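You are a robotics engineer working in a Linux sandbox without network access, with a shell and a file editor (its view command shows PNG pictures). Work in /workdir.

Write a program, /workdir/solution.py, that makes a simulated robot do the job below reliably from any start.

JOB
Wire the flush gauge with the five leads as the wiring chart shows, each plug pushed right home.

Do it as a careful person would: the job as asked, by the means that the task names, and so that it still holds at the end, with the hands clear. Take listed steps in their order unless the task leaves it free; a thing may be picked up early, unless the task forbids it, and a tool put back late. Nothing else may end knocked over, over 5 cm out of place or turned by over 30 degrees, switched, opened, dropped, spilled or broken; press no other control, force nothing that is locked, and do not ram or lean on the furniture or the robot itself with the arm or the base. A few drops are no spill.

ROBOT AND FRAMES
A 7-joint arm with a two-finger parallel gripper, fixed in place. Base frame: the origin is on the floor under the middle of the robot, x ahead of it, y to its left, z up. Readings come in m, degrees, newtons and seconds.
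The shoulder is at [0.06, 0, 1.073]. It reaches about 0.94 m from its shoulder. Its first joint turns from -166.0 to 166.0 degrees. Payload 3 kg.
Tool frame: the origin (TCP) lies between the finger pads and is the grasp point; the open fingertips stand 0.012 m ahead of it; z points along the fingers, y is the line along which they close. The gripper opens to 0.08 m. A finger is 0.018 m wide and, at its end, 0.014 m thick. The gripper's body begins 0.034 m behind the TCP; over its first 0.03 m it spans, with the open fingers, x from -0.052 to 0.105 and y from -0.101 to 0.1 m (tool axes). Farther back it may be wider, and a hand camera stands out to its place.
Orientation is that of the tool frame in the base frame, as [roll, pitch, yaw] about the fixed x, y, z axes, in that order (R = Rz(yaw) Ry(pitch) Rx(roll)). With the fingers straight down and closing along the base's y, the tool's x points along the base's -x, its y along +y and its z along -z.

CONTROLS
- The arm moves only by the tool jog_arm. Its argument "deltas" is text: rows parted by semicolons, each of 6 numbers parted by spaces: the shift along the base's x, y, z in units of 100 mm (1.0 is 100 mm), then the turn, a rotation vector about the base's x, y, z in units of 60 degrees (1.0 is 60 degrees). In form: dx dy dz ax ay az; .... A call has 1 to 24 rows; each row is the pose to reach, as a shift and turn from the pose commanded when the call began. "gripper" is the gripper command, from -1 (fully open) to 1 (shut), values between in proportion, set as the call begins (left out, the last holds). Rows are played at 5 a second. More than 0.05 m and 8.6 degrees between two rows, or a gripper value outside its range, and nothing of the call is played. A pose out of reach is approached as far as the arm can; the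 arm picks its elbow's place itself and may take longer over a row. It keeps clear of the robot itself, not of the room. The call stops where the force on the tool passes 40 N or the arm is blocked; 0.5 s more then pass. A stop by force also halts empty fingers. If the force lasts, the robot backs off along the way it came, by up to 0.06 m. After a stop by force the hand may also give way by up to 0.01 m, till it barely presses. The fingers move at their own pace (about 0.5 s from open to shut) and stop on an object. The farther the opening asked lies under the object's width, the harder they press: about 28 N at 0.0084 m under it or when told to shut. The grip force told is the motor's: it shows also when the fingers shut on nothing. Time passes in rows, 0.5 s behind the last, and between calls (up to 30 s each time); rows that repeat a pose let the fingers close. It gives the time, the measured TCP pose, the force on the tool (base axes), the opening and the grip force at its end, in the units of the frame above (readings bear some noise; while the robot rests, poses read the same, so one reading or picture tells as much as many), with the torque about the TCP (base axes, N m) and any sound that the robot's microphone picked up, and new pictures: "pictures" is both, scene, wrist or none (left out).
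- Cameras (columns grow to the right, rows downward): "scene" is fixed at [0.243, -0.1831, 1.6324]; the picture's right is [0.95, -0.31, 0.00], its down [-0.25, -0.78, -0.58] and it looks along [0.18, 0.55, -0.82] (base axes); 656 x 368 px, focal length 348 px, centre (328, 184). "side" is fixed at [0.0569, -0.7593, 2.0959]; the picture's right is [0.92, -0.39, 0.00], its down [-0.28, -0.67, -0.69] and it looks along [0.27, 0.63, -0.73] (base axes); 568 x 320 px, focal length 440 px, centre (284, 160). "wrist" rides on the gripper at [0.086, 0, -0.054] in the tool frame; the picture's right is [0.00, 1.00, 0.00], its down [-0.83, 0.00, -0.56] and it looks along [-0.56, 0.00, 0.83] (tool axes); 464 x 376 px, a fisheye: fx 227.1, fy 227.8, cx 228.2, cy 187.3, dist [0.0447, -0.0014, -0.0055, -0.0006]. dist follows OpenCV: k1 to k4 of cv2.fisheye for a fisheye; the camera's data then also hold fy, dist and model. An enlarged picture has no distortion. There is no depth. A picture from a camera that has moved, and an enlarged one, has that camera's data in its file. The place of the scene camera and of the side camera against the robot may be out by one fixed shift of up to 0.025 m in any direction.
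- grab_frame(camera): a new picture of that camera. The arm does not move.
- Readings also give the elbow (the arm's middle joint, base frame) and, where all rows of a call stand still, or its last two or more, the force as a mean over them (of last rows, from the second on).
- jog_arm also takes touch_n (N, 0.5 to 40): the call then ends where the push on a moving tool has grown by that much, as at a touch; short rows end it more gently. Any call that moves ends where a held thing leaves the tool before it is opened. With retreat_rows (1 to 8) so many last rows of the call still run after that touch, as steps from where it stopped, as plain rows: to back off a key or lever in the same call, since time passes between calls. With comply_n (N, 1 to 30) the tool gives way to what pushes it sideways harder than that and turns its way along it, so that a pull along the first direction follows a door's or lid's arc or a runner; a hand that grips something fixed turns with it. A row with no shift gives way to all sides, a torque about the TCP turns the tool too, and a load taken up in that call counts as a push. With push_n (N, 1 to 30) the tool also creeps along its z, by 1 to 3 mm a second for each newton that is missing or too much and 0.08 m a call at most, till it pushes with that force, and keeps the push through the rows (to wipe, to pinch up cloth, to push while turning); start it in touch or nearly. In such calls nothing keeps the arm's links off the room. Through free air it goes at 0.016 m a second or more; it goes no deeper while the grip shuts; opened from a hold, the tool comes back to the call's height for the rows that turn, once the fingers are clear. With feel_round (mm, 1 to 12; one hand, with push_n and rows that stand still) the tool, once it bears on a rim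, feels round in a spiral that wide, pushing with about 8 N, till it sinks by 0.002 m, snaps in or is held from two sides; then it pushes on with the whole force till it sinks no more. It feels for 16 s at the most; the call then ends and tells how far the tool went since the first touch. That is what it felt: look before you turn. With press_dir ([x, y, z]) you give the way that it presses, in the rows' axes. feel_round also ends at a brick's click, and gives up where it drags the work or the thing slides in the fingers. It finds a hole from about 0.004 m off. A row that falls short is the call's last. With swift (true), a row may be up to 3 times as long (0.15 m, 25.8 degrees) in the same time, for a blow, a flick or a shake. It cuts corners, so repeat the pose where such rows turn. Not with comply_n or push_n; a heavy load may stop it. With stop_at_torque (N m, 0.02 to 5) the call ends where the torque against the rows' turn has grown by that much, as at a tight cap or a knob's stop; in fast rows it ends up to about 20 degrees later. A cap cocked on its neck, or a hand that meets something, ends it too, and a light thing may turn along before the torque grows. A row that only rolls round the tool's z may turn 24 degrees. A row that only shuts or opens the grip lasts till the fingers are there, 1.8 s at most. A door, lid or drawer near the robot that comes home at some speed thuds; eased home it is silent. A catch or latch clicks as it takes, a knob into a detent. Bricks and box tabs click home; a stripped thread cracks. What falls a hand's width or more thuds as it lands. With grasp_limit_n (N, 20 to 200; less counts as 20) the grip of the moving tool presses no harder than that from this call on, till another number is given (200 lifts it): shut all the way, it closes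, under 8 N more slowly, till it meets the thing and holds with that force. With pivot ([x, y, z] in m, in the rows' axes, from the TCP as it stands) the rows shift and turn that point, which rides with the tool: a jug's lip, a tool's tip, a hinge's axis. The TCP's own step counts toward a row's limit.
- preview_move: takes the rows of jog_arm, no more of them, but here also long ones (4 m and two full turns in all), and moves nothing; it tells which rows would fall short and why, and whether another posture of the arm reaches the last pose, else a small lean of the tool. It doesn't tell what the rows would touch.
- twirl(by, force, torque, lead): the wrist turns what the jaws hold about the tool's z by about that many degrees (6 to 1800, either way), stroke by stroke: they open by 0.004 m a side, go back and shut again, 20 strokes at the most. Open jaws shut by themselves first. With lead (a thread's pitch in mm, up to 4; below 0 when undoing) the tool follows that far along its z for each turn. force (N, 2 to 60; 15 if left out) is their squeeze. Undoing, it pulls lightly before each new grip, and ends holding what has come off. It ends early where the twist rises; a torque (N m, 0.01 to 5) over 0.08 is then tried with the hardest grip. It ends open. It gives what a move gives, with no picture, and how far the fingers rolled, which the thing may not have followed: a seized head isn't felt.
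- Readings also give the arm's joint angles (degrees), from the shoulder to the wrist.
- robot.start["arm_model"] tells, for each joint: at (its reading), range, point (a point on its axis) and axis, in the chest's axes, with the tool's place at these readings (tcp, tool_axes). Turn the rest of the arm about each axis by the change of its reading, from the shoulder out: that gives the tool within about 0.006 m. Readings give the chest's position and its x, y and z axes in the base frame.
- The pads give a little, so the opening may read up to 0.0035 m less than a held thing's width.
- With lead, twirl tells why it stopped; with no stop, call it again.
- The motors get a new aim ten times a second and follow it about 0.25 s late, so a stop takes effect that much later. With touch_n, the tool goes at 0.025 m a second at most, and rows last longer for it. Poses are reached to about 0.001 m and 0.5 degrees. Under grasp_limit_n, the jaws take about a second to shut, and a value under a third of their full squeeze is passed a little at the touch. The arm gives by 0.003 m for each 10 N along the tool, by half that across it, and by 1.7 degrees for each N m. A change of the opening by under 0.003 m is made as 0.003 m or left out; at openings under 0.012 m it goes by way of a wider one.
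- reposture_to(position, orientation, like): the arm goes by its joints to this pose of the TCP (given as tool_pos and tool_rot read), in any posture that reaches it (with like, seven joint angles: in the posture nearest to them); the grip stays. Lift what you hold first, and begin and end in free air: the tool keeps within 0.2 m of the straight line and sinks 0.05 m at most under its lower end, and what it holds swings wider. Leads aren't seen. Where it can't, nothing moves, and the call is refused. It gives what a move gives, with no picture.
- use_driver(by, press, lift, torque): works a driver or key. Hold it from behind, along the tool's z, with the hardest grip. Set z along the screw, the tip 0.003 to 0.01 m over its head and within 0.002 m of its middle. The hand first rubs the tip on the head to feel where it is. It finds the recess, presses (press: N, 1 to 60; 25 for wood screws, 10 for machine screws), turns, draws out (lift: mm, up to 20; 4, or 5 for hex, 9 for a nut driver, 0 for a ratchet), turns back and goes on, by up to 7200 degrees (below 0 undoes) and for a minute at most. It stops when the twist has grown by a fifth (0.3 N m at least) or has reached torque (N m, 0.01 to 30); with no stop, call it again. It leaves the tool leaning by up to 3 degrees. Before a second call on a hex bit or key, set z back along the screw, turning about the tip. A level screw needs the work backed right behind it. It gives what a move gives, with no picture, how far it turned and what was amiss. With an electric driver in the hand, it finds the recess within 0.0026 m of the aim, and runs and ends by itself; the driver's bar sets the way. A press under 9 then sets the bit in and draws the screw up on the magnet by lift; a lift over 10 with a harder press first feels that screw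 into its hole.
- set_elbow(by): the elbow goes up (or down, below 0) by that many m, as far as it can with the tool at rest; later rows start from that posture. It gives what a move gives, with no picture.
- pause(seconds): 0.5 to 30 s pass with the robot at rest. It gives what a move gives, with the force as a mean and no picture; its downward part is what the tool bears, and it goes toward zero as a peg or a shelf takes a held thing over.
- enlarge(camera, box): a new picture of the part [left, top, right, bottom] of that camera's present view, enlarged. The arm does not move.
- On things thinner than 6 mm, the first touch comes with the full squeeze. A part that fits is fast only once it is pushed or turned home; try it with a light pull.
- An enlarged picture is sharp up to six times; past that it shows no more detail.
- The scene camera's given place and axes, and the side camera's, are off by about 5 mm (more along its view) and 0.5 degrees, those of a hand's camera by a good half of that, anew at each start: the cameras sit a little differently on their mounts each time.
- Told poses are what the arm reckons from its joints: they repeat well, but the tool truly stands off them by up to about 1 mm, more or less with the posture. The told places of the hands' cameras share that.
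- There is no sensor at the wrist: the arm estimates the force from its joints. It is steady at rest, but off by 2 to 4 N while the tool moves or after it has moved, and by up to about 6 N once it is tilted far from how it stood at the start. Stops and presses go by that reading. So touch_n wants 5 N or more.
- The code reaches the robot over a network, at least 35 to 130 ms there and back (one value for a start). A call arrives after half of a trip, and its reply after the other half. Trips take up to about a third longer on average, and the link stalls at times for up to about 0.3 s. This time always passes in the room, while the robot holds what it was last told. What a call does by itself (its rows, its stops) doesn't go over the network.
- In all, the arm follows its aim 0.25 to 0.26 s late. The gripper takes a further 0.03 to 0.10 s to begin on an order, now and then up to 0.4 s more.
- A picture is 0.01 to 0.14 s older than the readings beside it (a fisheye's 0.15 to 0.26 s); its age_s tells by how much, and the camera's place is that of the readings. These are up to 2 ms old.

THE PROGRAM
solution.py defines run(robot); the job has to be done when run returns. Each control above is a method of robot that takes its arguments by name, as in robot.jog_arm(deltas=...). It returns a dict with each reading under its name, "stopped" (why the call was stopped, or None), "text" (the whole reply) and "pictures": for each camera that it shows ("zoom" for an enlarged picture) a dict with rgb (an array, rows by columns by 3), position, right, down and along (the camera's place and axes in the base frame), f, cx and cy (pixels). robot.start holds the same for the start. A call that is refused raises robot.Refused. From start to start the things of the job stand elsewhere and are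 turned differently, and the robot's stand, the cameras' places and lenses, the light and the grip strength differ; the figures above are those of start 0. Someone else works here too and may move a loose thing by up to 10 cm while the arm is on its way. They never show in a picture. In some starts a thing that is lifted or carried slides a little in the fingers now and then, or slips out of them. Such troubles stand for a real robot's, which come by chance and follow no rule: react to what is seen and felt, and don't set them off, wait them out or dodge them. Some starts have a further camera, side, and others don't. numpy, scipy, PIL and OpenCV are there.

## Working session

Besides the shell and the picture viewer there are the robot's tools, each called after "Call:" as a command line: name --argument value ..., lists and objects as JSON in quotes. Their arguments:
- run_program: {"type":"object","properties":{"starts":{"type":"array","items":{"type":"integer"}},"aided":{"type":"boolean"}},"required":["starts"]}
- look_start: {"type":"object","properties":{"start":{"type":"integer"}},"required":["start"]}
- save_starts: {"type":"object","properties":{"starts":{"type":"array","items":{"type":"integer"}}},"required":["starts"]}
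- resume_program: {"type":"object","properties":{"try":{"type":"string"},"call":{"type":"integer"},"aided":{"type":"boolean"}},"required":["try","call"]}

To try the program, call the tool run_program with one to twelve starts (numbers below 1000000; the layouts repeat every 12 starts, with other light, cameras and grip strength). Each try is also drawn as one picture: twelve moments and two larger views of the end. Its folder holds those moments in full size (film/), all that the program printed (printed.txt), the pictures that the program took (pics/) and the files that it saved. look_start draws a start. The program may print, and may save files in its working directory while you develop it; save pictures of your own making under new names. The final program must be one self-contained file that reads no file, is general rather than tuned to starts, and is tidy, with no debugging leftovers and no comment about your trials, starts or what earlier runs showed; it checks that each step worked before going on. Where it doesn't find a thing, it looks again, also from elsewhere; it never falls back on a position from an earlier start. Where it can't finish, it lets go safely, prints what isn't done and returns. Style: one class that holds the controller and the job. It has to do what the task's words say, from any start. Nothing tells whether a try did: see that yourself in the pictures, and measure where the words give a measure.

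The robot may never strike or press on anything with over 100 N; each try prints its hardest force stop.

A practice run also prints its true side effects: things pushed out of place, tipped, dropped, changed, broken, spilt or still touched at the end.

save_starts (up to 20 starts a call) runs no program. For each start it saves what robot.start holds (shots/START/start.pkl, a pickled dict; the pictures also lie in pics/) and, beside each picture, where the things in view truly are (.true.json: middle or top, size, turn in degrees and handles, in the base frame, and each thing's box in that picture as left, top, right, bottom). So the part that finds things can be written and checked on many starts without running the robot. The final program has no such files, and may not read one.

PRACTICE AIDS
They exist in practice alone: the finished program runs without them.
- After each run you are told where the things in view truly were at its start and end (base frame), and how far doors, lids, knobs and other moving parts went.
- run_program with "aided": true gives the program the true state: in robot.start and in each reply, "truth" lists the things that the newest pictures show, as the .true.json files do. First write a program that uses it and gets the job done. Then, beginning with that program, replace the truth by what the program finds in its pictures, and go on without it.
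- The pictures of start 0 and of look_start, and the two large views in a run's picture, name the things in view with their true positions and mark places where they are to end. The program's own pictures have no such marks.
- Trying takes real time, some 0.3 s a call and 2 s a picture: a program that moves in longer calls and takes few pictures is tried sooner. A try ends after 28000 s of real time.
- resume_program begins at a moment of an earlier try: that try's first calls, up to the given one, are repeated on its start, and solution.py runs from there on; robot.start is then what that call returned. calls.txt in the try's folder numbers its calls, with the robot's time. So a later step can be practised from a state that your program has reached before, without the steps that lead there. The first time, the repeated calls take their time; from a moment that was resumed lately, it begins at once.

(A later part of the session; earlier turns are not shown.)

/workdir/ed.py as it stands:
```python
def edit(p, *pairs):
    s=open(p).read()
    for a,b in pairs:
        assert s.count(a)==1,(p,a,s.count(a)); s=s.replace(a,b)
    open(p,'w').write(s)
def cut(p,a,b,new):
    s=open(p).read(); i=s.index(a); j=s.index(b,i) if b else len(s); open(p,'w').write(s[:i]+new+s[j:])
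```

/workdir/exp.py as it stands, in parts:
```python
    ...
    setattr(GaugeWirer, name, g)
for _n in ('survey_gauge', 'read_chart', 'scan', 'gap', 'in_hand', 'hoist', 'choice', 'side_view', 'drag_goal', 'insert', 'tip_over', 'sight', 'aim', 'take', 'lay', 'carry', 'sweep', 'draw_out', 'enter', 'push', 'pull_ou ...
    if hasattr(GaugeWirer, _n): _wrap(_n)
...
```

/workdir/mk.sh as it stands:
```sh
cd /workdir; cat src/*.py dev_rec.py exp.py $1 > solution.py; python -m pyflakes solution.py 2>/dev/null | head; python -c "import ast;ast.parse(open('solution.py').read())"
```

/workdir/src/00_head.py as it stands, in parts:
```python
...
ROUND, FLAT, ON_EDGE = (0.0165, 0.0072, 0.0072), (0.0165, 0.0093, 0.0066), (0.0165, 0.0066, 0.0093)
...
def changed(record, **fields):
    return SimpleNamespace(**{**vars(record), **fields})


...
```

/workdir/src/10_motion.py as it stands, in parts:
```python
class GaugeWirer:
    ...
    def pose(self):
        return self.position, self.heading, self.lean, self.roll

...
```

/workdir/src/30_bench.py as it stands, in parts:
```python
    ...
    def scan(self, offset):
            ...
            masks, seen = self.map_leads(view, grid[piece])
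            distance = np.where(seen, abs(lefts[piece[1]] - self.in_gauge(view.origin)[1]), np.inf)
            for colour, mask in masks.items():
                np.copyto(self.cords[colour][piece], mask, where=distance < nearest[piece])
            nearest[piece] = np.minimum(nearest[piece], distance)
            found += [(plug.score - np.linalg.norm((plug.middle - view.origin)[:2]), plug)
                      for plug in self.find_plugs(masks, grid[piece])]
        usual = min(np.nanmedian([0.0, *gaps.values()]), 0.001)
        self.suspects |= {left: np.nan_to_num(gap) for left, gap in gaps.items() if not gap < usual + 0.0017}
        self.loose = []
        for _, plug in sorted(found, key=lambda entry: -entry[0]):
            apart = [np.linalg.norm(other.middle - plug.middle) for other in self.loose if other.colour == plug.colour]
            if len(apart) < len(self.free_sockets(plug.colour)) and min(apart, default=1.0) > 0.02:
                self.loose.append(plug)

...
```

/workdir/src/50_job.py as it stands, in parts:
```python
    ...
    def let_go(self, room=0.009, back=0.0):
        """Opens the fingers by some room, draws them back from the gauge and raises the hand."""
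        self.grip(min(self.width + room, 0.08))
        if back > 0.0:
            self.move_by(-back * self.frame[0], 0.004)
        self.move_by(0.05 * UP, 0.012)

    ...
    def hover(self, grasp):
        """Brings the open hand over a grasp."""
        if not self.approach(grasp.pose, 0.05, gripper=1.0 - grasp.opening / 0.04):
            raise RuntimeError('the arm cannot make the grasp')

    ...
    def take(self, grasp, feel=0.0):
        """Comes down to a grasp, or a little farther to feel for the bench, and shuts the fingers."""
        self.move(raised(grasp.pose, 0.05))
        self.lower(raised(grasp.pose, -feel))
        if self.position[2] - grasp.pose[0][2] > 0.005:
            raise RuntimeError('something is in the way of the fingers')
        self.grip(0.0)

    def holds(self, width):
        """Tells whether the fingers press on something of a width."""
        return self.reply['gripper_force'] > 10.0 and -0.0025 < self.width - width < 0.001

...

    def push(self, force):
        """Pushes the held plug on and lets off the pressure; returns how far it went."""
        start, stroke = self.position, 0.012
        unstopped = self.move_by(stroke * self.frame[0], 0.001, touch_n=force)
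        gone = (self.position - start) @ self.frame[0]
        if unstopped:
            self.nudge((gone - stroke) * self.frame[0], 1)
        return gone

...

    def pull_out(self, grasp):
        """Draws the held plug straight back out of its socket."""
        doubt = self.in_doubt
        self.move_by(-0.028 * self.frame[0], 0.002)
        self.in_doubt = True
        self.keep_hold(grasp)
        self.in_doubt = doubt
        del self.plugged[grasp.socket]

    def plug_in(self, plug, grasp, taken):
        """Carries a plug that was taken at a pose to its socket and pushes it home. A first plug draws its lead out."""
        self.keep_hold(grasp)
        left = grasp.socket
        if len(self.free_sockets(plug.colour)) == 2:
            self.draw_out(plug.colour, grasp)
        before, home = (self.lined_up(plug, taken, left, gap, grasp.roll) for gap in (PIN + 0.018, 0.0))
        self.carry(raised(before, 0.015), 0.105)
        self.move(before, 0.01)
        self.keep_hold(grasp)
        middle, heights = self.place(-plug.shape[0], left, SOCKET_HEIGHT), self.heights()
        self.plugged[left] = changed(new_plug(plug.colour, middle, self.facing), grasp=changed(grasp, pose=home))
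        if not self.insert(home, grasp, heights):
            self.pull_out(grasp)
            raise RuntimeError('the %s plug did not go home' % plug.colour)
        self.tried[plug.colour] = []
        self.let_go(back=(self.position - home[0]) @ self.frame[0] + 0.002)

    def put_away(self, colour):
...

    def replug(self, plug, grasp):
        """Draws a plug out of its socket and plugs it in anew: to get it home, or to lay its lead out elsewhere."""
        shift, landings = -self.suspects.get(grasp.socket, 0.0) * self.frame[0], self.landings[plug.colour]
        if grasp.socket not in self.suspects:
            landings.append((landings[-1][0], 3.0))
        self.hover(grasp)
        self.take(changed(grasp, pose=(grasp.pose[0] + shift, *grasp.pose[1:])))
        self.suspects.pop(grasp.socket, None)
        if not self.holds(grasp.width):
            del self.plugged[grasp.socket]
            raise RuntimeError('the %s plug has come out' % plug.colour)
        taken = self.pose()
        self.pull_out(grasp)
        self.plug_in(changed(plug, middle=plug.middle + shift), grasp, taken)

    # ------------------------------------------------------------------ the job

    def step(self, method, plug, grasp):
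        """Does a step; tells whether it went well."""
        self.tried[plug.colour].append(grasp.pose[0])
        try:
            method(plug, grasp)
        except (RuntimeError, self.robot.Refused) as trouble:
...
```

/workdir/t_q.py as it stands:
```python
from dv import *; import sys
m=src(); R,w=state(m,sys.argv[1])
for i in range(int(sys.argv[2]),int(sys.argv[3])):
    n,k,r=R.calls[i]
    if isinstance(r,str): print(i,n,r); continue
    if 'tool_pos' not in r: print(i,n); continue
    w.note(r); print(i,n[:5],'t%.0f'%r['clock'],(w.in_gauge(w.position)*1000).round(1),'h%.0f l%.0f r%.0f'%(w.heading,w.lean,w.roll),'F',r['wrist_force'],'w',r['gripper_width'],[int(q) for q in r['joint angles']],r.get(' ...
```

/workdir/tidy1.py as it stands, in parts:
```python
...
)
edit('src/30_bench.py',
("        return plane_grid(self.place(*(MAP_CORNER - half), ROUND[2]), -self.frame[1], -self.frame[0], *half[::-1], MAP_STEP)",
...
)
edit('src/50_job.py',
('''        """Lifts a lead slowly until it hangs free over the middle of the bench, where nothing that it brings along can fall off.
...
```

```bash
cd /workdir; mkdir -p old/v8; cp src/*.py old/v8/; cat > /tmp/e.py <<'EOF'
from ed import *
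edit('src/50_job.py',
('''    def push(self, force):
        """Pushes the held plug on and lets off the pressure; returns how far it went."""
        start, stroke = self.position, 0.012
''','''    def push(self, force, stroke=0.012):
        """Pushes the held plug on and lets off the pressure; returns how far it went."""
        start = self.position
'''),
('''    def pull_out(self, grasp):
''','''    def seat(self, home, gap=0.0):
        """Presses the held plug over a last gap and firmly against its stop, and lets go of it."""
        self.push(30.0, gap + 0.0035)
        self.let_go(back=(self.position - home[0]) @ self.frame[0] + 0.002)

    def pull_out(self, grasp):
'''),
('''        self.tried[plug.colour] = []
        self.let_go(back=(self.position - home[0]) @ self.frame[0] + 0.002)
''','''        self.tried[plug.colour] = []
        self.seat(home)
'''))
cut('src/50_job.py','    def replug(self, plug, grasp):','    # ------------------------------------------------------------------ the job','''    def replug(self, plug, grasp):
        """Takes a plug that is in a socket and presses it home if it only stands out a little.

        Else it is drawn out and plugged in anew: to get it home, or to lay its lead out elsewhere.
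        """
        gap, landings = self.suspects.get(grasp.socket, 0.0), self.landings[plug.colour]
        if grasp.socket not in self.suspects:
            landings.append((landings[-1][0], 3.0))
        self.hover(grasp)
        self.take(changed(grasp, pose=(grasp.pose[0] - gap * self.frame[0], *grasp.pose[1:])))
        self.suspects.pop(grasp.socket, None)
        if not self.holds(grasp.width):
            del self.plugged[grasp.socket]
            raise RuntimeError('the %s plug has come out' % plug.colour)
        if 0.0 < gap < 0.0025:
            self.seat(grasp.pose, gap)
        else:
            taken = self.pose()
            self.pull_out(grasp)
            self.plug_in(changed(plug, middle=plug.middle - gap * self.frame[0]), grasp, taken)

''')
edit('src/30_bench.py',
('''        self.suspects |= {left: np.nan_to_num(gap) for left, gap in gaps.items() if not gap < usual + 0.0017}
''','''        self.suspects |= {left: np.nan_to_num(gap - usual) for left, gap in gaps.items()
                          if not gap - usual < (0.0008 if self.plugged[left].shape == ROUND else 0.0014)}
'''))
EOF
python /tmp/e.py 2>&1 || PYTHONPATH=/workdir python /tmp/e.py; sed -n 80,140p exp.py; tail -25 runs/045_start322/log.txt | cut -c1-200; grep -n "ROUND\b\|FLAT\b\|^PIN" src/00_head.py
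```

```text
    for left, (colour, position, heading, lean, roll, width, opening) in table.items():
        plug = new_plug(colour, None, w.facing); w.landings[colour].append((w.place(-0.16, 0.0, 0.0), 0.0))
        w.plugged[left] = changed(plug, middle=w.place(-plug.shape[0], left, SOCKET_HEIGHT), grasp=SimpleNamespace(pose=(np.array(position), heading, lean, roll), width=width, opening=opening, socket=left, roll=roll))

def run(robot):
    robot = _Rec(robot)
    if _RESUME:
        robot.start = {**robot.start, **_RESUME['start']}
        def _survey(self):
            v = _RESUME['state']; self.set_frame(np.array(v[:3]) - [0, 0, 0.045], v[3]); self.camera_error = np.array(v[4:]); _set_plugged(self, _RESUME['plugged']); _log('STATE', *v)
        GaugeWirer.find_gauge = GaugeWirer.read_labels = lambda *a: None; GaugeWirer.survey_gauge = _survey
        GaugeWirer.read_chart = lambda *a: {'red': (0.32, 0.05), 'yellow': (0.21, 0.1), 'green': (-0.21, -0.05), 'blue': (-0.3, 0.0), 'black': (-0.1, -0.4)}
    try:
        GaugeWirer(robot).run()
    finally:
        robot.save()
#432 t939 CHOICE connect red <G(-296,349,16) h90 l14 o23 ->0.32 r12>
#432-437 t946 cpu0.0 side_view h0 l14
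#441-443 t955 cpu0.8 sight <red(-296.6,351.5,7.4) h89.2 p0.5 s0.80> from <red(-296.0,352.0,7.2) h90.0 p0.0 s0.96>
#443-449 t965 cpu0.0 take None at (-296.8,348.7,17.6) F[0.4, 0.8, -1.1] w0.0136
#449-456 t1019 cpu0.2 draw_out landing (-220,-0,7)
   ! #458 (-26.8,318.4,52.5) h-0 l13 F[-1.3, 1.2, -1.5] w0.0136 stopped in row 17: the force on the tool changed by as much as was asked; the commanded pose now lies on the row's line, as far along as
   ! #459 (-23.3,318.3,52.7) h-1 l13 F[-4.9, -0.6, 0.0] w0.0136 stopped in row 13: the force on the tool changed by as much as was asked; the commanded pose now lies on the row's line, as far along as
#459-460 t1032 cpu0.0 push 0.0035
   ! #461 (-17.4,317.5,54.8) h0 l8 F[-19.8, -7.1, 0.2] w0.0136  snap 
#461-463 t1038 cpu0.0 push 0.0055
#458-463 t1038 cpu0.0 insert True at (-17.5,317.5,54.7) F[-6.0, -0.7, -3.7] w0.0136
PLUGGED #466 {-0.1: ('black', [0.53484, 0.24065, 0.7933], 0.0038651875355782657, 15.16666666666666, 0.0, 0.0186, 0.0276), -0.4: ('black', [0.52594, -0.05935, 0.79487], 0.0038651875355782657, 28.466666
#466-479 t1058 cpu2.4 scan red(-220,5,-80) plugged 9
#479-479 t1058 cpu0.0 choice 
#479 t1058 CHOICE connect red <G(-221,8,16) h-80 l14 o23 ->0.05 r0>
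#479-484 t1065 cpu0.0 side_view h10 l14
   ! REFUSED reposture_to it found no way there; nothing moved
#490-492 t1078 cpu0.6 sight <red(-220.0,3.4,7.4) h-79.2 p0.6 s0.80> from <red(-220.0,5.0,7.2) h-80.0 p0.0 s0.95>
#492-496 t1086 cpu0.0 take None at (-220.1,6.1,15.5) F[0.1, 1.2, 1.3] w0.0136
   ! #499 (-19.0,49.6,53.4) h0 l13 F[-21.0, -3.1, 2.9] w0.0136  snap 
#499-501 t1101 cpu0.0 push 0.0068
#498-501 t1101 cpu0.0 insert True at (-19.1,49.6,53.3) F[-7.5, -0.9, -0.1] w0.0136
PLUGGED #504 {-0.1: ('black', [0.53484, 0.24065, 0.7933], 0.0038651875355782657, 15.16666666666666, 0.0, 0.0186, 0.0276), -0.4: ('black', [0.52594, -0.05935, 0.79487], 0.0038651875355782657, 28.466666
#504-527 t1126 cpu5.4 scan  plugged 10
#1-527 t1126 cpu60.7 work None
59:ROUND, FLAT, ON_EDGE = (0.0165, 0.0072, 0.0072), (0.0165, 0.0093, 0.0066), (0.0165, 0.0066, 0.0093)
60:PIN, RELIEF, BEVEL = 0.010, 0.013, 0.0007
240:    return (FLAT, ON_EDGE) if colour == 'black' else (ROUND,)
289:    ring = np.sign(circle) * abs(circle) ** (1.0 if plug.shape == ROUND else 0.2)
```

```bash
cd /workdir; sed -i "s/'pull_out', 'finish', 'plug_in', 'put_away'/'pull_out', 'seat', 'finish', 'plug_in', 'put_away'/" exp.py; sh mk.sh; awk 'length>120' src/*.py
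```

```text
(no output)
```

Call:
run_program --starts '[324,325,326,327,328,329,330,331,332,333,334,335]'

```text
start 324: the program ran to its end; ended at 1280 s after 565 calls; force stops 0; side effects: none; picture: runs/046_start324/film.png
truly, at the start (base frame, m): red lead middle [0.256, 0.347, 0.743]; red plug middle [0.266, 0.643, 0.747], turned -2.0 degrees; red plug middle [0.246, 0.052, 0.747], turned 178.0 degrees; yellow lead middle [0.323, 0.425, 0.743]; yellow plug middle [0.321, 0.721, 0.747], turned 0.0 degrees; yellow plug middle [0.328, 0.13, 0.747], turned -180.0 degrees; green lead middle [0.492, 0.25, 0.743]; green plug middle [0.536, 0.539, 0.747], turned -9.0 degrees; green plug middle [0.451, -0.038, 0.747], turned -179.0 degrees; blue lead middle [0.459, 0.245, 0.743]; blue plug middle [0.448, 0.537, 0.747], turned -3.0 degrees; blue plug middle [0.512, -0.043, 0.747], turned -176.0 degrees; black lead middle [0.489, 0.352, 0.743]; black plug middle [0.53, 0.645, 0.746], turned -7.0 degrees; black plug middle [0.423, 0.065, 0.746], turned 162.0 degrees
truly, at the end (base frame, m): red lead middle [0.436, 0.565, 0.761]; red plug middle [0.537, 0.71, 0.785], turned -90.0 degrees; red plug middle [0.537, 0.44, 0.785], turned -89.0 degrees; yellow lead middle [0.391, 0.552, 0.753]; yellow plug middle [0.537, 0.6, 0.785], turned -90.0 degrees; yellow plug middle [0.537, 0.49, 0.785], turned -90.0 degrees; green lead middle [0.391, 0.238, 0.757]; green plug middle [0.537, 0.34, 0.785], turned -90.0 degrees; green plug middle [0.537, 0.18, 0.785], turned -90.0 degrees; blue lead middle [0.399, 0.236, 0.759]; blue plug middle [0.537, 0.39, 0.785], turned 90.0 degrees; blue plug middle [0.536, 0.09, 0.784], turned 90.0 degrees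; black lead middle [0.403, 0.15, 0.755]; black plug middle [0.536, -0.01, 0.785], turned -90.0 degrees; black plug middle [0.536, 0.29, 0.784], turned -90.0 degrees

start 325: the program ran to its end; ended at 1128 s after 504 calls; force stops 0; side effects: none; picture: runs/046_start325/film.png
truly, at the start (base frame, m): red lead middle [0.32, 0.345, 0.743]; red plug middle [0.354, 0.637, 0.747], turned -5.0 degrees; red plug middle [0.304, 0.05, 0.747], turned 174.0 degrees; yellow lead middle [0.344, 0.413, 0.743]; yellow plug middle [0.304, 0.705, 0.747], turned 7.0 degrees; yellow plug middle [0.387, 0.121, 0.747], turned -172.0 degrees; green lead middle [0.426, 0.364, 0.743]; green plug middle [0.41, 0.659, 0.747], turned 3.0 degrees; green plug middle [0.444, 0.068, 0.747], turned -177.0 degrees; blue lead middle [0.497, 0.194, 0.743]; blue plug middle [0.468, 0.488, 0.747], turned 6.0 degrees; blue plug middle [0.526, -0.101, 0.747], turned -174.0 degrees; black lead middle [0.556, 0.346, 0.743]; black plug middle [0.578, 0.641, 0.746], turned -4.0 degrees; black plug middle [0.534, 0.051, 0.746], turned 176.0 degrees
truly, at the end (base frame, m): red lead middle [0.448, 0.538, 0.755]; red plug middle [0.586, 0.66, 0.785], turned -90.0 degrees; red plug middle [0.587, 0.39, 0.785], turned -90.0 degrees; yellow lead middle [0.437, 0.481, 0.758]; yellow plug middle [0.586, 0.549, 0.785], turned -88.0 degrees; yellow plug middle [0.587, 0.44, 0.785], turned -90.0 degrees; green lead middle [0.438, 0.211, 0.757]; green plug middle [0.587, 0.29, 0.785], turned -90.0 degrees; green plug middle [0.587, 0.13, 0.785], turned -90.0 degrees; blue lead middle [0.452, 0.201, 0.756]; blue plug middle [0.587, 0.34, 0.785], turned -90.0 degrees; blue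 plug middle [0.587, 0.04, 0.785], turned -90.0 degrees; black lead middle [0.45, 0.1, 0.755]; black plug middle [0.586, 0.24, 0.785], turned -90.0 degrees; black plug middle [0.586, -0.06, 0.785], turned -90.0 degrees

start 326: the program ran to its end; ended at 1182 s after 540 calls; force stops 0; side effects: none; picture: runs/046_start326/film.png
truly, at the start (base frame, m): red lead middle [0.318, 0.478, 0.743]; red plug middle [0.319, 0.774, 0.747], turned 0.0 degrees; red plug middle [0.317, 0.182, 0.747], turned 180.0 degrees; yellow lead middle [0.358, 0.279, 0.743]; yellow plug middle [0.358, 0.575, 0.747], turned 0.0 degrees; yellow plug middle [0.36, -0.017, 0.747], turned -180.0 degrees; green lead middle [0.467, 0.26, 0.743]; green plug middle [0.425, 0.552, 0.747], turned 8.0 degrees; green plug middle [0.511, -0.033, 0.747], turned -172.0 degrees; blue lead middle [0.558, 0.356, 0.743]; blue plug middle [0.574, 0.651, 0.747], turned -3.0 degrees; blue plug middle [0.543, 0.06, 0.748], turned 177.0 degrees; black lead middle [0.541, 0.183, 0.743]; black plug middle [0.499, 0.476, 0.746], turned 8.0 degrees; black plug middle [0.581, -0.109, 0.746], turned -172.0 degrees
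truly, at the end (base frame, m): red lead middle [0.447, 0.541, 0.757]; red plug middle [0.586, 0.66, 0.785], turned -90.0 degrees; red plug middle [0.587, 0.39, 0.785], turned -90.0 degrees; yellow lead middle [0.443, 0.517, 0.755]; yellow plug middle [0.586, 0.55, 0.785], turned -90.0 degrees; yellow plug middle [0.587, 0.44, 0.785], turned -90.0 degrees; green lead middle [0.44, 0.192, 0.755]; green plug middle [0.587, 0.29, 0.785], turned -90.0 degrees; green plug middle [0.587, 0.13, 0.785], turned -90.0 degrees; blue lead middle [0.449, 0.191, 0.757]; blue plug middle [0.586, 0.34, 0.784], turned -90.0 degrees; blue plug middle [0.587, 0.04, 0.785], turned -90.0 degrees; black lead middle [0.449, 0.094, 0.756]; black plug middle [0.586, 0.241, 0.784], turned -90.0 degrees; black plug middle [0.587, -0.06, 0.785], turned -90.0 degrees

start 327: the program ran to its end; ended at 1161 s after 543 calls; force stops 0; side effects: none; picture: runs/046_start327/film.png
truly, at the start (base frame, m): red lead middle [0.361, 0.194, 0.743]; red plug middle [0.358, 0.49, 0.747], turned 1.0 degrees; red plug middle [0.364, -0.101, 0.747], turned -179.0 degrees; yellow lead middle [0.456, 0.277, 0.743]; yellow plug middle [0.424, 0.568, 0.747], turned 6.0 degrees; yellow plug middle [0.491, -0.008, 0.747], turned -156.0 degrees; green lead middle [0.477, 0.122, 0.743]; green plug middle [0.466, 0.414, 0.748], turned -2.0 degrees; green plug middle [0.488, -0.172, 0.747], turned -175.0 degrees; blue lead middle [0.558, 0.206, 0.743]; blue plug middle [0.578, 0.501, 0.747], turned -4.0 degrees; blue plug middle [0.538, -0.089, 0.747], turned 176.0 degrees; black lead middle [0.589, 0.082, 0.743]; black plug middle [0.592, 0.378, 0.746], turned -1.0 degrees; black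 plug middle [0.584, -0.213, 0.746], turned 179.0 degrees
truly, at the end (base frame, m): red lead middle [0.497, 0.405, 0.764]; red plug middle [0.637, 0.29, 0.785], turned -90.0 degrees; red plug middle [0.636, 0.56, 0.785], turned -90.0 degrees; yellow lead middle [0.485, 0.393, 0.757]; yellow plug middle [0.636, 0.45, 0.785], turned 90.0 degrees; yellow plug middle [0.636, 0.34, 0.784], turned 91.0 degrees; green lead middle [0.485, 0.115, 0.756]; green plug middle [0.637, 0.03, 0.785], turned -90.0 degrees; green plug middle [0.637, 0.19, 0.785], turned -90.0 degrees; blue lead middle [0.503, 0.103, 0.757]; blue plug middle [0.637, -0.06, 0.785], turned -90.0 degrees; blue plug middle [0.637, 0.24, 0.785], turned -90.0 degrees; black lead middle [0.503, 0.008, 0.756]; black plug middle [0.637, -0.16, 0.785], turned -90.0 degrees; black plug middle [0.636, 0.14, 0.785], turned -89.0 degrees

start 328: the program ran to its end; ended at 1078 s after 481 calls; force stops 0; side effects: none; picture: runs/046_start328/film.png
truly, at the start (base frame, m): red lead middle [0.338, 0.403, 0.743]; red plug middle [0.291, 0.695, 0.747], turned 10.0 degrees; red plug middle [0.384, 0.111, 0.747], turned -174.0 degrees; yellow lead middle [0.444, 0.424, 0.743]; yellow plug middle [0.398, 0.716, 0.747], turned 10.0 degrees; yellow plug middle [0.5, 0.133, 0.747], turned -173.0 degrees; green lead middle [0.357, 0.143, 0.743]; green plug middle [0.385, 0.438, 0.747], turned -4.0 degrees; green plug middle [0.337, -0.152, 0.747], turned 175.0 degrees; blue lead middle [0.4, 0.285, 0.743]; blue plug middle [0.403, 0.58, 0.747], turned -1.0 degrees; blue plug middle [0.396, -0.011, 0.747], turned 179.0 degrees; black lead middle [0.483, 0.354, 0.743]; black plug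 middle [0.515, 0.645, 0.746], turned -3.0 degrees; black plug middle [0.443, 0.063, 0.746], turned 173.0 degrees
truly, at the end (base frame, m): red lead middle [0.395, 0.486, 0.757]; red plug middle [0.537, 0.61, 0.785], turned -90.0 degrees; red plug middle [0.537, 0.34, 0.785], turned -90.0 degrees; yellow lead middle [0.397, 0.452, 0.757]; yellow plug middle [0.537, 0.5, 0.785], turned -90.0 degrees; yellow plug middle [0.537, 0.39, 0.785], turned -90.0 degrees; green lead middle [0.398, 0.127, 0.757]; green plug middle [0.537, 0.24, 0.785], turned -90.0 degrees; green plug middle [0.537, 0.08, 0.785], turned -90.0 degrees; blue lead middle [0.4, 0.149, 0.755]; blue plug middle [0.537, 0.29, 0.785], turned -90.0 degrees; blue plug middle [0.537, -0.01, 0.785], turned -90.0 degrees; black lead middle [0.404, 0.049, 0.755]; black plug middle [0.536, -0.11, 0.785], turned -90.0 degrees; black plug middle [0.536, 0.19, 0.785], turned -90.0 degrees

start 329: the program ran to its end; ended at 1277 s after 560 calls; force stops 1, the hardest at 40 N; side effects: none; picture: runs/046_start329/film.png
truly, at the start (base frame, m): red lead middle [0.349, 0.278, 0.743]; red plug middle [0.337, 0.573, 0.747], turned 2.0 degrees; red plug middle [0.36, -0.018, 0.747], turned -178.0 degrees; yellow lead middle [0.395, 0.495, 0.743]; yellow plug middle [0.397, 0.791, 0.747], turned 0.0 degrees; yellow plug middle [0.395, 0.2, 0.747], turned 180.0 degrees; green lead middle [0.487, 0.194, 0.743]; green plug middle [0.564, 0.469, 0.747], turned -33.0 degrees; green plug middle [0.441, -0.095, 0.747], turned 168.0 degrees; blue lead middle [0.528, 0.294, 0.743]; blue plug middle [0.51, 0.583, 0.747], turned -12.0 degrees; blue plug middle [0.555, 0.0, 0.747],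 turned -175.0 degrees; black lead middle [0.48, 0.375, 0.743]; black plug middle [0.47, 0.67, 0.746], turned 2.0 degrees; black plug middle [0.49, 0.08, 0.747], turned -178.0 degrees
truly, at the end (base frame, m): red lead middle [0.447, 0.54, 0.755]; red plug middle [0.587, 0.66, 0.785], turned -90.0 degrees; red plug middle [0.587, 0.39, 0.785], turned -90.0 degrees; yellow lead middle [0.469, 0.549, 0.757]; yellow plug middle [0.587, 0.44, 0.784], turned -92.0 degrees; yellow plug middle [0.587, 0.55, 0.784], turned -85.0 degrees; green lead middle [0.439, 0.232, 0.755]; green plug middle [0.587, 0.13, 0.785], turned -90.0 degrees; green plug middle [0.587, 0.29, 0.785], turned -90.0 degrees; blue lead middle [0.455, 0.204, 0.762]; blue plug middle [0.587, 0.04, 0.785], turned 90.0 degrees; blue plug middle [0.586, 0.34, 0.786], turned 90.0 degrees; black lead middle [0.448, 0.083, 0.756]; black plug middle [0.586, 0.24, 0.785], turned -90.0 degrees; black plug middle [0.586, -0.06, 0.784], turned -90.0 degrees
Trying again: the yellow plug did not go home

start 330: the program ran to its end; ended at 1252 s after 585 calls; force stops 0; side effects: none; picture: runs/046_start330/film.png
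truly, at the start (base frame, m): red lead middle [0.359, 0.367, 0.743]; red plug middle [0.414, 0.658, 0.747], turned -11.0 degrees; red plug middle [0.305, 0.076, 0.747], turned 169.0 degrees; yellow lead middle [0.356, 0.227, 0.743]; yellow plug middle [0.315, 0.512, 0.747], turned 31.0 degrees; yellow plug middle [0.338, -0.068, 0.747], turned 175.0 degrees; green lead middle [0.407, 0.193, 0.743]; green plug middle [0.425, 0.488, 0.747], turned -3.0 degrees; green plug middle [0.392, -0.102, 0.747], turned 177.0 degrees; blue lead middle [0.573, 0.271, 0.743]; blue plug middle [0.573, 0.566, 0.747], turned 0.0 degrees; blue plug middle [0.573, -0.025, 0.747], turned 180.0 degrees; black lead middle [0.533, 0.164, 0.743]; black plug middle [0.505, 0.456, 0.746], turned 12.0 degrees; black plug middle [0.518, -0.131, 0.746], turned 176.0 degrees
truly, at the end (base frame, m): red lead middle [0.446, 0.437, 0.758]; red plug middle [0.587, 0.56, 0.785], turned -90.0 degrees; red plug middle [0.587, 0.29, 0.785], turned -90.0 degrees; yellow lead middle [0.443, 0.42, 0.755]; yellow plug middle [0.587, 0.45, 0.785], turned -90.0 degrees; yellow plug middle [0.587, 0.34, 0.785], turned -90.0 degrees; green lead middle [0.439, 0.093, 0.757]; green plug middle [0.586, 0.19, 0.784], turned -90.0 degrees; green plug middle [0.587, 0.03, 0.785], turned -90.0 degrees; blue lead middle [0.449, 0.089, 0.757]; blue plug middle [0.587, -0.06, 0.785], turned -90.0 degrees; blue plug middle [0.587, 0.24, 0.785], turned -90.0 degrees; black lead middle [0.449, -0.016, 0.755]; black plug middle [0.586, 0.14, 0.785], turned -90.0 degrees; black plug middle [0.586, -0.16, 0.784], turned -90.0 degrees
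Trying again: the yellow plug is no longer where it was

start 331: the program ran to its end; ended at 1096 s after 499 calls; force stops 0; side effects: none; picture: runs/046_start331/film.png
truly, at the start (base frame, m): red lead middle [0.26, 0.288, 0.743]; red plug middle [0.253, 0.584, 0.747], turned 1.0 degrees; red plug middle [0.267, -0.008, 0.747], turned -179.0 degrees; yellow lead middle [0.399, 0.308, 0.743]; yellow plug middle [0.357, 0.601, 0.747], turned 8.0 degrees; yellow plug middle [0.443, 0.016, 0.747], turned -172.0 degrees; green lead middle [0.341, 0.219, 0.743]; green plug middle [0.385, 0.511, 0.748], turned -9.0 degrees; green plug middle [0.303, -0.075, 0.747], turned 173.0 degrees; blue lead middle [0.46, 0.111, 0.743]; blue plug middle [0.438, 0.406, 0.747], turned 4.0 degrees; blue plug middle [0.483, -0.184, 0.747], turned -176.0 degrees; black lead middle [0.499, 0.21, 0.743]; black plug middle [0.474, 0.504, 0.746], turned 5.0 degrees; black plug middle [0.523, -0.085, 0.746], turned -175.0 degrees
truly, at the end (base frame, m): red lead middle [0.396, 0.438, 0.758]; red plug middle [0.537, 0.56, 0.785], turned -90.0 degrees; red plug middle [0.537, 0.29, 0.785], turned -90.0 degrees; yellow lead middle [0.394, 0.419, 0.755]; yellow plug middle [0.536, 0.45, 0.785], turned -90.0 degrees; yellow plug middle [0.536, 0.339, 0.785], turned -88.0 degrees; green lead middle [0.388, 0.116, 0.757]; green plug middle [0.537, 0.19, 0.785], turned -90.0 degrees; green plug middle [0.537, 0.03, 0.785], turned -90.0 degrees; blue lead middle [0.4, 0.097, 0.756]; blue plug middle [0.537, 0.24, 0.785], turned -90.0 degrees; blue plug middle [0.537, -0.06, 0.785], turned -90.0 degrees; black lead middle [0.401, 0.0, 0.755]; black plug middle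 [0.536, 0.14, 0.785], turned -90.0 degrees; black plug middle [0.537, -0.16, 0.785], turned -90.0 degrees

start 332: the program ran to its end; ended at 1232 s after 567 calls; force stops 0; side effects: none; picture: runs/046_start332/film.png
truly, at the start (base frame, m): red lead middle [0.297, 0.484, 0.743]; red plug middle [0.34, 0.773, 0.747], turned -15.0 degrees; red plug middle [0.259, 0.193, 0.747], turned 169.0 degrees; yellow lead middle [0.312, 0.394, 0.744]; yellow plug middle [0.292, 0.687, 0.747], turned 0.0 degrees; yellow plug middle [0.315, 0.102, 0.747], turned -180.0 degrees; green lead middle [0.376, 0.378, 0.743]; green plug middle [0.386, 0.673, 0.747], turned -2.0 degrees; green plug middle [0.367, 0.082, 0.747], turned 178.0 degrees; blue lead middle [0.428, 0.23, 0.743]; blue plug middle [0.412, 0.525, 0.747], turned 3.0 degrees; blue plug middle [0.445, -0.065, 0.747], turned -177.0 degrees; black lead middle [0.526, 0.263, 0.743]; black plug middle [0.538, 0.558, 0.746], turned -3.0 degrees; black plug middle [0.511, -0.032, 0.746], turned 177.0 degrees; wiring chart middle [0.86, 0.315, 0.946], turned -90.0 degrees
truly, at the end (base frame, m): red lead middle [0.399, 0.543, 0.755]; red plug middle [0.537, 0.39, 0.785], turned -91.0 degrees; red plug middle [0.536, 0.66, 0.785], turned -90.0 degrees; yellow lead middle [0.407, 0.499, 0.761]; yellow plug middle [0.536, 0.55, 0.785], turned -91.0 degrees; yellow plug middle [0.536, 0.44, 0.785], turned 90.0 degrees; green lead middle [0.394, 0.187, 0.757]; green plug middle [0.537, 0.29, 0.785], turned -90.0 degrees; green plug middle [0.537, 0.13, 0.785], turned -90.0 degrees; blue lead middle [0.399, 0.193, 0.756]; blue plug middle [0.536, 0.34, 0.785], turned -90.0 degrees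; blue plug middle [0.537, 0.04, 0.785], turned -90.0 degrees; black lead middle [0.403, 0.109, 0.756]; black plug middle [0.536, 0.24, 0.785], turned -90.0 degrees; black plug middle [0.537, -0.06, 0.785], turned -90.0 degrees

start 333: the program ran to its end; ended at 1145 s after 535 calls; force stops 0; side effects: none; picture: runs/046_start333/film.png
truly, at the start (base frame, m): red lead middle [0.282, 0.198, 0.743]; red plug middle [0.29, 0.494, 0.747], turned -2.0 degrees; red plug middle [0.273, -0.098, 0.747], turned 178.0 degrees; yellow lead middle [0.36, 0.348, 0.743]; yellow plug middle [0.39, 0.643, 0.747], turned -6.0 degrees; yellow plug middle [0.333, 0.054, 0.747], turned 174.0 degrees; green lead middle [0.458, 0.275, 0.743]; green plug middle [0.407, 0.565, 0.747], turned 11.0 degrees; green plug middle [0.523, -0.012, 0.747], turned -166.0 degrees; blue lead middle [0.397, 0.182, 0.743]; blue plug middle [0.395, 0.477, 0.747], turned 0.0 degrees; blue plug middle [0.4, -0.114, 0.747], turned -180.0 degrees; black lead middle [0.494, 0.093, 0.742]; black plug middle [0.489, 0.387, 0.746], turned 1.0 degrees; black plug middle [0.497, -0.201, 0.746], turned -179.0 degrees; wiring chart middle [0.857, 0.317, 0.946], turned -87.0 degrees
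truly, at the end (base frame, m): red lead middle [0.396, 0.418, 0.757]; red plug middle [0.537, 0.56, 0.785], turned -90.0 degrees; red plug middle [0.537, 0.29, 0.785], turned -90.0 degrees; yellow lead middle [0.392, 0.371, 0.755]; yellow plug middle [0.537, 0.45, 0.785], turned -90.0 degrees; yellow plug middle [0.537, 0.34, 0.785], turned -89.0 degrees; green lead middle [0.391, 0.121, 0.755]; green plug middle [0.537, 0.19, 0.785], turned -90.0 degrees; green plug middle [0.537, 0.03, 0.785], turned -90.0 degrees; blue lead middle [0.398, 0.09, 0.758]; blue plug middle [0.537, 0.24, 0.785], turned -90.0 degrees; blue plug middle [0.537, -0.06, 0.785], turned -90.0 degrees; black lead middle [0.402, -0.006, 0.755]; black plug middle [0.537, -0.16, 0.785], turned -90.0 degrees; black plug middle [0.536, 0.14, 0.785], turned -90.0 degrees

start 334: the program ran to its end; ended at 1186 s after 537 calls; force stops 0; side effects: none; picture: runs/046_start334/film.png
truly, at the start (base frame, m): red lead middle [0.252, 0.394, 0.743]; red plug middle [0.259, 0.69, 0.747], turned -1.0 degrees; red plug middle [0.246, 0.098, 0.747], turned 179.0 degrees; yellow lead middle [0.452, 0.502, 0.748]; yellow plug middle [0.371, 0.781, 0.747], turned -177.0 degrees; yellow plug middle [0.525, 0.225, 0.747], turned -2.0 degrees; green lead middle [0.448, 0.197, 0.743]; green plug middle [0.481, 0.484, 0.747], turned -23.0 degrees; green plug middle [0.439, -0.098, 0.747], turned 175.0 degrees; blue lead middle [0.47, 0.34, 0.743]; blue plug middle [0.525, 0.629, 0.747], turned -6.0 degrees; blue plug middle [0.43, 0.049, 0.747], turned 178.0 degrees; black lead middle [0.532, 0.408, 0.743]; black plug middle [0.537, 0.704, 0.746], turned 1.0 degrees; black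 plug middle [0.525, 0.113, 0.746], turned 179.0 degrees
truly, at the end (base frame, m): red lead middle [0.432, 0.517, 0.76]; red plug middle [0.537, 0.66, 0.785], turned -90.0 degrees; red plug middle [0.537, 0.39, 0.785], turned -90.0 degrees; yellow lead middle [0.392, 0.509, 0.753]; yellow plug middle [0.537, 0.55, 0.785], turned -90.0 degrees; yellow plug middle [0.537, 0.44, 0.785], turned -90.0 degrees; green lead middle [0.4, 0.176, 0.757]; green plug middle [0.537, 0.29, 0.785], turned -90.0 degrees; green plug middle [0.537, 0.13, 0.785], turned -90.0 degrees; blue lead middle [0.4, 0.184, 0.757]; blue plug middle [0.537, 0.34, 0.785], turned -90.0 degrees; blue plug middle [0.537, 0.04, 0.785], turned -90.0 degrees; black lead middle [0.402, 0.094, 0.755]; black plug middle [0.536, -0.06, 0.785], turned -90.0 degrees; black plug middle [0.536, 0.24, 0.785], turned -90.0 degrees

start 335: the program ran to its end; ended at 1057 s after 481 calls; force stops 0; side effects: none; picture: runs/046_start335/film.png
truly, at the start (base frame, m): red lead middle [0.419, 0.375, 0.743]; red plug middle [0.467, 0.665, 0.747], turned -6.0 degrees; red plug middle [0.376, 0.084, 0.747], turned 178.0 degrees; yellow lead middle [0.453, 0.46, 0.744]; yellow plug middle [0.43, 0.745, 0.747], turned -7.0 degrees; yellow plug middle [0.423, 0.179, 0.747], turned 159.0 degrees; green lead middle [0.481, 0.328, 0.743]; green plug middle [0.512, 0.622, 0.747], turned -5.0 degrees; green plug middle [0.451, 0.034, 0.747], turned 174.0 degrees; blue lead middle [0.556, 0.262, 0.744]; blue plug middle [0.463, 0.539, 0.751], turned 29.0 degrees; blue plug middle [0.622, -0.025, 0.747], turned -171.0 degrees; black lead middle [0.572, 0.153, 0.743]; black plug middle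 [0.618, 0.443, 0.746], turned -7.0 degrees; black plug middle [0.53, -0.136, 0.746], turned 171.0 degrees
truly, at the end (base frame, m): red lead middle [0.497, 0.49, 0.756]; red plug middle [0.637, 0.61, 0.785], turned -90.0 degrees; red plug middle [0.636, 0.34, 0.784], turned -92.0 degrees; yellow lead middle [0.491, 0.449, 0.756]; yellow plug middle [0.637, 0.5, 0.785], turned -90.0 degrees; yellow plug middle [0.637, 0.39, 0.785], turned -90.0 degrees; green lead middle [0.49, 0.14, 0.757]; green plug middle [0.637, 0.24, 0.785], turned -90.0 degrees; green plug middle [0.637, 0.08, 0.785], turned -90.0 degrees; blue lead middle [0.5, 0.148, 0.756]; blue plug middle [0.637, 0.29, 0.785], turned -90.0 degrees; blue plug middle [0.637, -0.01, 0.785], turned -90.0 degrees; black lead middle [0.503, 0.05, 0.755]; black plug middle [0.636, -0.11, 0.785], turned -90.0 degrees; black plug middle [0.636, 0.19, 0.785], turned -90.0 degrees
```

```bash
cd /workdir; for d in runs/046_*; do echo == $d; grep -n "SUSPECTS\|CHOICE replug\|CHOICE drag\|CHOICE fetch\|TROUBLE\|passed its limit\| pop\|thud" $d/log.txt | cut -c1-210; done; echo; grep -h -B1 " seat " runs/046_*/log.txt | grep push | awk '{print $NF}' | sort -n | awk '{a[NR]=$1} END{print a[1],a[int(NR/4)],a[int(NR/2)],a[int(3*NR/4)],a[NR-3],a[NR-2],a[NR-1],a[NR],NR}'
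```

```text
== runs/046_start324
7:#41 t62 CHOICE drag green <G(-105,-364,12) h90 l0 o18 ->None r0>
39:#154 t348 CHOICE drag green <G(-78,44,12) h30 l0 o30 ->None r0>
149:#517-540 t1242 cpu5.2 scan  plugged 10 SUSPECTS {-0.1: np.float64(0.001733333333333338)}
151:#540 t1242 CHOICE replug black <G(-24,-100,54) h-0 l2 o28 ->-0.1 r0>
== runs/046_start325
124:#429 t1009 CHOICE drag yellow <G(-164,-171,12) h105 l0 o18 ->None r0>
== runs/046_start326
7:#41 t60 CHOICE drag blue <G(-42,164,12) h90 l0 o19 ->None r0>
13:#71 t126 CHOICE drag black <G(-96,68,14) h120 l-18 o27 ->None r0>
== runs/046_start327
7:#41 t58 CHOICE drag black <G(-72,-392,14) h45 l18 o35 ->None r0>
13:#71 t114 CHOICE drag black <G(-176,-356,12) h45 l0 o19 ->None r0>
== runs/046_start328
== runs/046_start329
7:#41 t59 CHOICE drag blue <G(-57,-161,12) h90 l0 o21 ->None r0>
101:   ! #359 (-11.6,213.0,53.7) h-0 l18 F[-2.2, -0.7, -1.2] w0.0141 stopped in row 14: the force on the tool passed its limit at 40 N (the readings are from after the stop); the commanded pose is now the measu
105:#333-361 plug_in TROUBLE the yellow plug did not go home | at (-38.4,213.1,53.5) w0.0141
== runs/046_start330
7:#41 t59 CHOICE drag black <G(-83,142,12) h105 l0 o19 ->None r0>
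107:#374-385 aim TROUBLE the yellow plug is no longer where it was | at (-132.8,-240.7,68.1) w0.0226
112:#400 t901 CHOICE drag yellow <G(-188,1,12) h90 l0 o19 ->None r0>
156:#537-560 t1215 cpu5.4 scan  plugged 10 SUSPECTS {-0.4: np.float64(0.001720828160597745)}
158:#560 t1215 CHOICE replug black <G(-29,-400,55) h0 l28 o28 ->-0.4 r0>
== runs/046_start331
97:#342 t783 CHOICE drag yellow <G(-208,28,12) h105 l0 o18 ->None r0>
== runs/046_start332
7:#41 t60 CHOICE drag black <G(-24,164,12) h90 l0 o28 ->None r0>
128:#463 t1066 CHOICE drag yellow <G(-157,-91,12) h105 l0 o18 ->None r0>
147:#519-542 t1194 cpu6.1 scan  plugged 10 SUSPECTS {-0.4: np.float64(0.0014000000000000986)}
149:#542 t1194 CHOICE replug black <G(-29,-400,56) h0 l28 o28 ->-0.4 r0>
== runs/046_start333
7:#41 t58 CHOICE drag black <G(-58,-318,14) h-45 l18 o32 ->None r0>
118:#412 t907 CHOICE drag blue <G(-176,164,12) h90 l0 o19 ->None r0>
== runs/046_start334
7:#41 t57 CHOICE drag black <G(-30,-164,12) h90 l0 o20 ->None r0>
118:#409 t926 CHOICE drag green <G(-128,-337,12) h30 l0 o22 ->None r0>
== runs/046_start335

-7.629e-08 0 0 0.0001001 9.995e-05 9.995e-05 9.997e-05 9.999e-05 123
```

```bash
cd /workdir; tail -12 runs/046_start324/log.txt | cut -c1-220; tail -8 runs/046_start330/log.txt | cut -c1-220; tail -8 runs/046_start332/log.txt | cut -c1-220; grep -h -B1 " seat " runs/046_*/log.txt | grep push | awk '{printf "%.1f\n", $NF*1000}' | sort -n | uniq -c; sed -n 90,112p runs/046_start329/log.txt | cut -c1-200; python t_q.py 046_start329 344 366
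```

```text
#512-517 t1220 cpu0.0 seat None
PLUGGED #517 {-0.1: ('black', [0.53185, 0.28989, 0.79401], -0.025814553764343832, 2.216668494347053, 0.0, 0.0186, 0.0276), -0.4: ('black', [0.52671, -0.0101, 0.79614], -0.025814553764343832, 28.916811361559645, 0.0, 0.01
#530-531 t1235 cpu0.4 gap -0.1 1.3
#517-540 t1242 cpu5.2 scan  plugged 10 SUSPECTS {-0.1: np.float64(0.001733333333333338)}
#540-540 t1242 cpu0.0 choice 
#540 t1242 CHOICE replug black <G(-24,-100,54) h-0 l2 o28 ->-0.1 r0>
#543-547 t1254 cpu0.0 take None at (-25.7,-100.3,54.3) F[0.7, -1.4, 2.9] w0.0182
#547-549 t1257 cpu0.0 push 0.0003999
#547-552 t1261 cpu0.0 seat None
PLUGGED #552 {-0.1: ('black', [0.53185, 0.28989, 0.79401], -0.025814553764343832, 2.216668494347053, 0.0, 0.0186, 0.0276), -0.4: ('black', [0.52671, -0.0101, 0.79614], -0.025814553764343832, 28.916811361559645, 0.0, 0.01
#552-565 t1280 cpu3.0 scan  plugged 10
#1-565 t1280 cpu133.5 work None
#560-560 t1215 cpu0.0 choice 
#560 t1215 CHOICE replug black <G(-29,-400,55) h0 l28 o28 ->-0.4 r0>
#563-567 t1228 cpu0.0 take None at (-30.6,-400.1,54.4) F[-3.1, -1.9, 1.7] w0.0183
#567-569 t1231 cpu0.0 push 0.0002996
#567-572 t1234 cpu0.0 seat None
PLUGGED #572 {-0.1: ('black', [0.57573, 0.14109, 0.7956], 0.21757198852147142, -0.041666666666666796, 0.0, 0.0186, 0.0276), -0.4: ('black', [0.57675, -0.15891, 0.79375], 0.21757198852147142, 28.491993756808178, 0.0, 0.01
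#572-585 t1252 cpu3.2 scan  plugged 10
#1-585 t1252 cpu111.6 work None
#542-542 t1194 cpu0.0 choice 
#542 t1194 CHOICE replug black <G(-29,-400,56) h0 l28 o28 ->-0.4 r0>
#545-549 t1207 cpu0.0 take None at (-29.6,-400.3,55.7) F[-1.0, -0.5, 0.7] w0.0183
#549-551 t1210 cpu0.0 push 0.0001998
#549-554 t1214 cpu0.0 seat None
PLUGGED #554 {-0.1: ('black', [0.53144, 0.24052, 0.7934], 0.06753381055090685, 0.549997258434171, 0.0, 0.0186, 0.0276), -0.4: ('black', [0.52626, -0.05949, 0.79338], 0.06753381055090685, 27.7503255650288, 0.0, 0.0186, 0.
#554-567 t1232 cpu2.8 scan  plugged 10
#1-567 t1232 cpu104.8 work None
      1 -0.1
     11 -0.0
     72 0.0
     32 0.1
      2 0.2
      2 0.3
      2 0.4
      1 0.6
#324-324 t718 cpu0.0 side_view NONE
#327-329 t730 cpu0.3 sight <yellow(-206.6,454.3,7.2) h89.7 p0.0 s0.78> from <yellow(-206.0,455.0,7.2) h90.0 p0.0 s0.95>
#329-333 t737 cpu0.0 take None at (-207.2,442.4,16.3) F[3.2, 0.3, -0.7] w0.0133
#333-341 t795 cpu0.3 draw_out landing (-190,-120,7)
   ! #343 (-36.5,210.6,54.5) h-0 l28 F[1.1, 0.5, -2.4] w0.0137 stopped in row 17: the force on the tool changed by as much as was asked; the commanded pose now lies on the row's line, as far along as 
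   ! #344 (-36.1,211.2,54.7) h-0 l28 F[0.7, 0.1, -0.7] w0.0137 stopped in row 10: the force on the tool changed by as much as was asked; the commanded pose now lies on the row's line, as far along as 
#344-345 t807 cpu0.0 push 0.0004
#347-349 t830 cpu0.0 push 0.0042
#350-352 t835 cpu0.0 push 0.0055
#353-355 t840 cpu0.0 push 0.0054
#356-358 t846 cpu0.0 push 0.0073
   ! #359 (-11.6,213.0,53.7) h-0 l18 F[-2.2, -0.7, -1.2] w0.0141 stopped in row 14: the force on the tool passed its limit at 40 N (the readings are from after the stop); the commanded pose is now the
#359-360 t851 cpu0.0 push 0.0051
#343-360 t851 cpu0.2 insert False at (-11.6,213.0,53.7) F[-2.2, -0.7, -1.2] w0.0141
#360-361 t854 cpu0.0 pull_out None
#333-361 plug_in TROUBLE the yellow plug did not go home | at (-38.4,213.1,53.5) w0.0141
   ! #362 (-143.0,204.0,33.8) h-0 l17 F[2.2, 0.2, 0.3] w0.0141 stopped in row 17: the force on the tool changed by as much as was asked; the commanded pose now lies on the row's line, as far along as 
   ! #363 (-140.8,204.6,30.5) h-0 l17 F[1.5, 1.1, 3.6] w0.0141 stopped in row 4: the force on the tool changed by as much as was asked; the commanded pose now lies on the row's line, as far along as t
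#361-368 t869 cpu0.1 lay None at (-140.6,203.9,79.4) F[1.9, 2.8, -2.4] w0.0392
#361-368 t869 cpu0.1 put_away None
PLUGGED #368 {-0.1: ('black', [0.58434, 0.24, 0.79417], 0.0006460872911411965, 14.375081938631942, 0.0, 0.0186, 0.0276), -0.4: ('black', [0.57524, -0.06, 0.79548], 0.0006460872911411965, 29.5250360882
#368-381 t886 cpu3.5 scan red(-290,232,105) red(-243,-357,-80) yel(-190,-62,-70) yel(-111,216,20) plugged 6
#381-381 t886 cpu4.6 choice 
344 jog_a t807 [-36.1 211.2  54.7] h-0 l28 r-0 F [0.7, 0.1, -0.7] w 0.0137 [70, 54, -25, 89, -9, 23, 66]  stopped in row 10: the force on the tool chan 
345 jog_a t824 [-34.9 212.2  60. ] h-0 l28 r-0 F [-4.9, 2.8, -4.2] w 0.0137 [70, 54, -24, 89, -9, 23, 65]   
346 jog_a t826 [-34.6 210.1  57.5] h-0 l33 r0 F [-4.5, 0.1, -1.6] w 0.0137 [74, 55, -29, 91, -11, 19, 70]   
347 jog_a t829 [-30.4 210.7  51.7] h-0 l32 r-0 F [-22.4, -4.8, -8.4] w 0.0141 [73, 56, -29, 89, -10, 20, 69]   
348 jog_a t830 [-30.4 210.5  56.7] h-0 l33 r0 F [-3.2, 1.8, -4.1] w 0.0137 [73, 56, -29, 90, -11, 19, 70]   
349 jog_a t831 [-29.7 210.   54.7] h-0 l39 r0 F [4.0, 1.0, -3.3] w 0.0137 [79, 59, -36, 91, -12, 16, 76]   
350 jog_a t834 [-24.2 211.3  51.8] h-0 l39 r-0 F [-11.4, -1.6, -6.7] w 0.0137 [78, 60, -35, 90, -12, 16, 75]   
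351 jog_a t835 [-24.7 209.7  54.9] h-0 l39 r0 F [2.1, 1.8, -2.6] w 0.0137 [78, 59, -36, 90, -12, 16, 75]   
352 jog_a t836 [-25.6 209.9  52.6] h-0 l43 r-0 F [3.5, 0.0, -2.5] w 0.0137 [83, 63, -41, 91, -13, 13, 80]   
353 jog_a t840 [-20.2 210.7  50.8] h0 l43 r-0 F [-13.6, -4.4, -4.3] w 0.0137 [82, 63, -41, 90, -13, 13, 80]   
354 jog_a t840 [-20.4 209.4  52.6] h-0 l43 r-0 F [-0.1, -1.4, -2.7] w 0.0137 [82, 63, -41, 91, -13, 13, 80]   
355 jog_a t842 [-23.4 210.9  55.6] h0 l23 r0 F [-13.5, -3.4, -6.3] w 0.0141 [63, 54, -18, 85, -6, 28, 59]   
356 jog_a t846 [-16.1 212.1  53. ] h1 l23 r-0 F [-24.5, -2.9, -8.2] w 0.0141 [62, 55, -18, 82, -6, 28, 58]   
357 jog_a t846 [-16.  211.8  54.8] h1 l23 r0 F [-13.8, 0.4, -7.4] w 0.0141 [62, 55, -18, 83, -6, 28, 58]   
358 jog_a t847 [-16.7 212.2  56.3] h-0 l18 r-0 F [-17.8, -1.9, -4.6] w 0.0141 [59, 55, -14, 80, -3, 33, 55]   
359 jog_a t851 [-11.6 213.   53.7] h-0 l18 r-0 F [-2.2, -0.7, -1.2] w 0.0141 [58, 56, -14, 78, -3, 35, 54]  stopped in row 14: the force on the tool pass 
360 jog_a t854 [-38.4 213.1  53.5] h-0 l17 r-0 F [2.1, 0.6, -0.5] w 0.0141 [61, 53, -14, 84, -4, 32, 56]   
361 jog_a t857 [-208.6  202.9   85.9] h-0 l18 r-0 F [3.3, 1.8, -3.8] w 0.0141 [79, 35, -20, 113, -10, 25, 72]   
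362 jog_a t862 [-143.   204.    33.8] h-0 l17 r0 F [2.2, 0.2, 0.3] w 0.0141 [70, 46, -16, 103, -7, 23, 66]  stopped in row 17: the force on the tool chan 
363 jog_a t863 [-140.8  204.6   30.5] h-0 l17 r-0 F [1.5, 1.1, 3.6] w 0.0141 [70, 46, -16, 102, -7, 23, 66]  stopped in row 4: the force on the tool chang 
364 jog_a t864 [-140.8  204.6   30.5] h-0 l17 r-0 F [1.6, 1.1, 3.7] w 0.0141 [70, 46, -16, 102, -7, 23, 66]   
365 jog_a t864 [-140.6  204.2   31.7] h-0 l17 r-0 F [0.7, 0.5, 3.9] w 0.0141 [70, 46, -16, 102, -7, 23, 66]   
```

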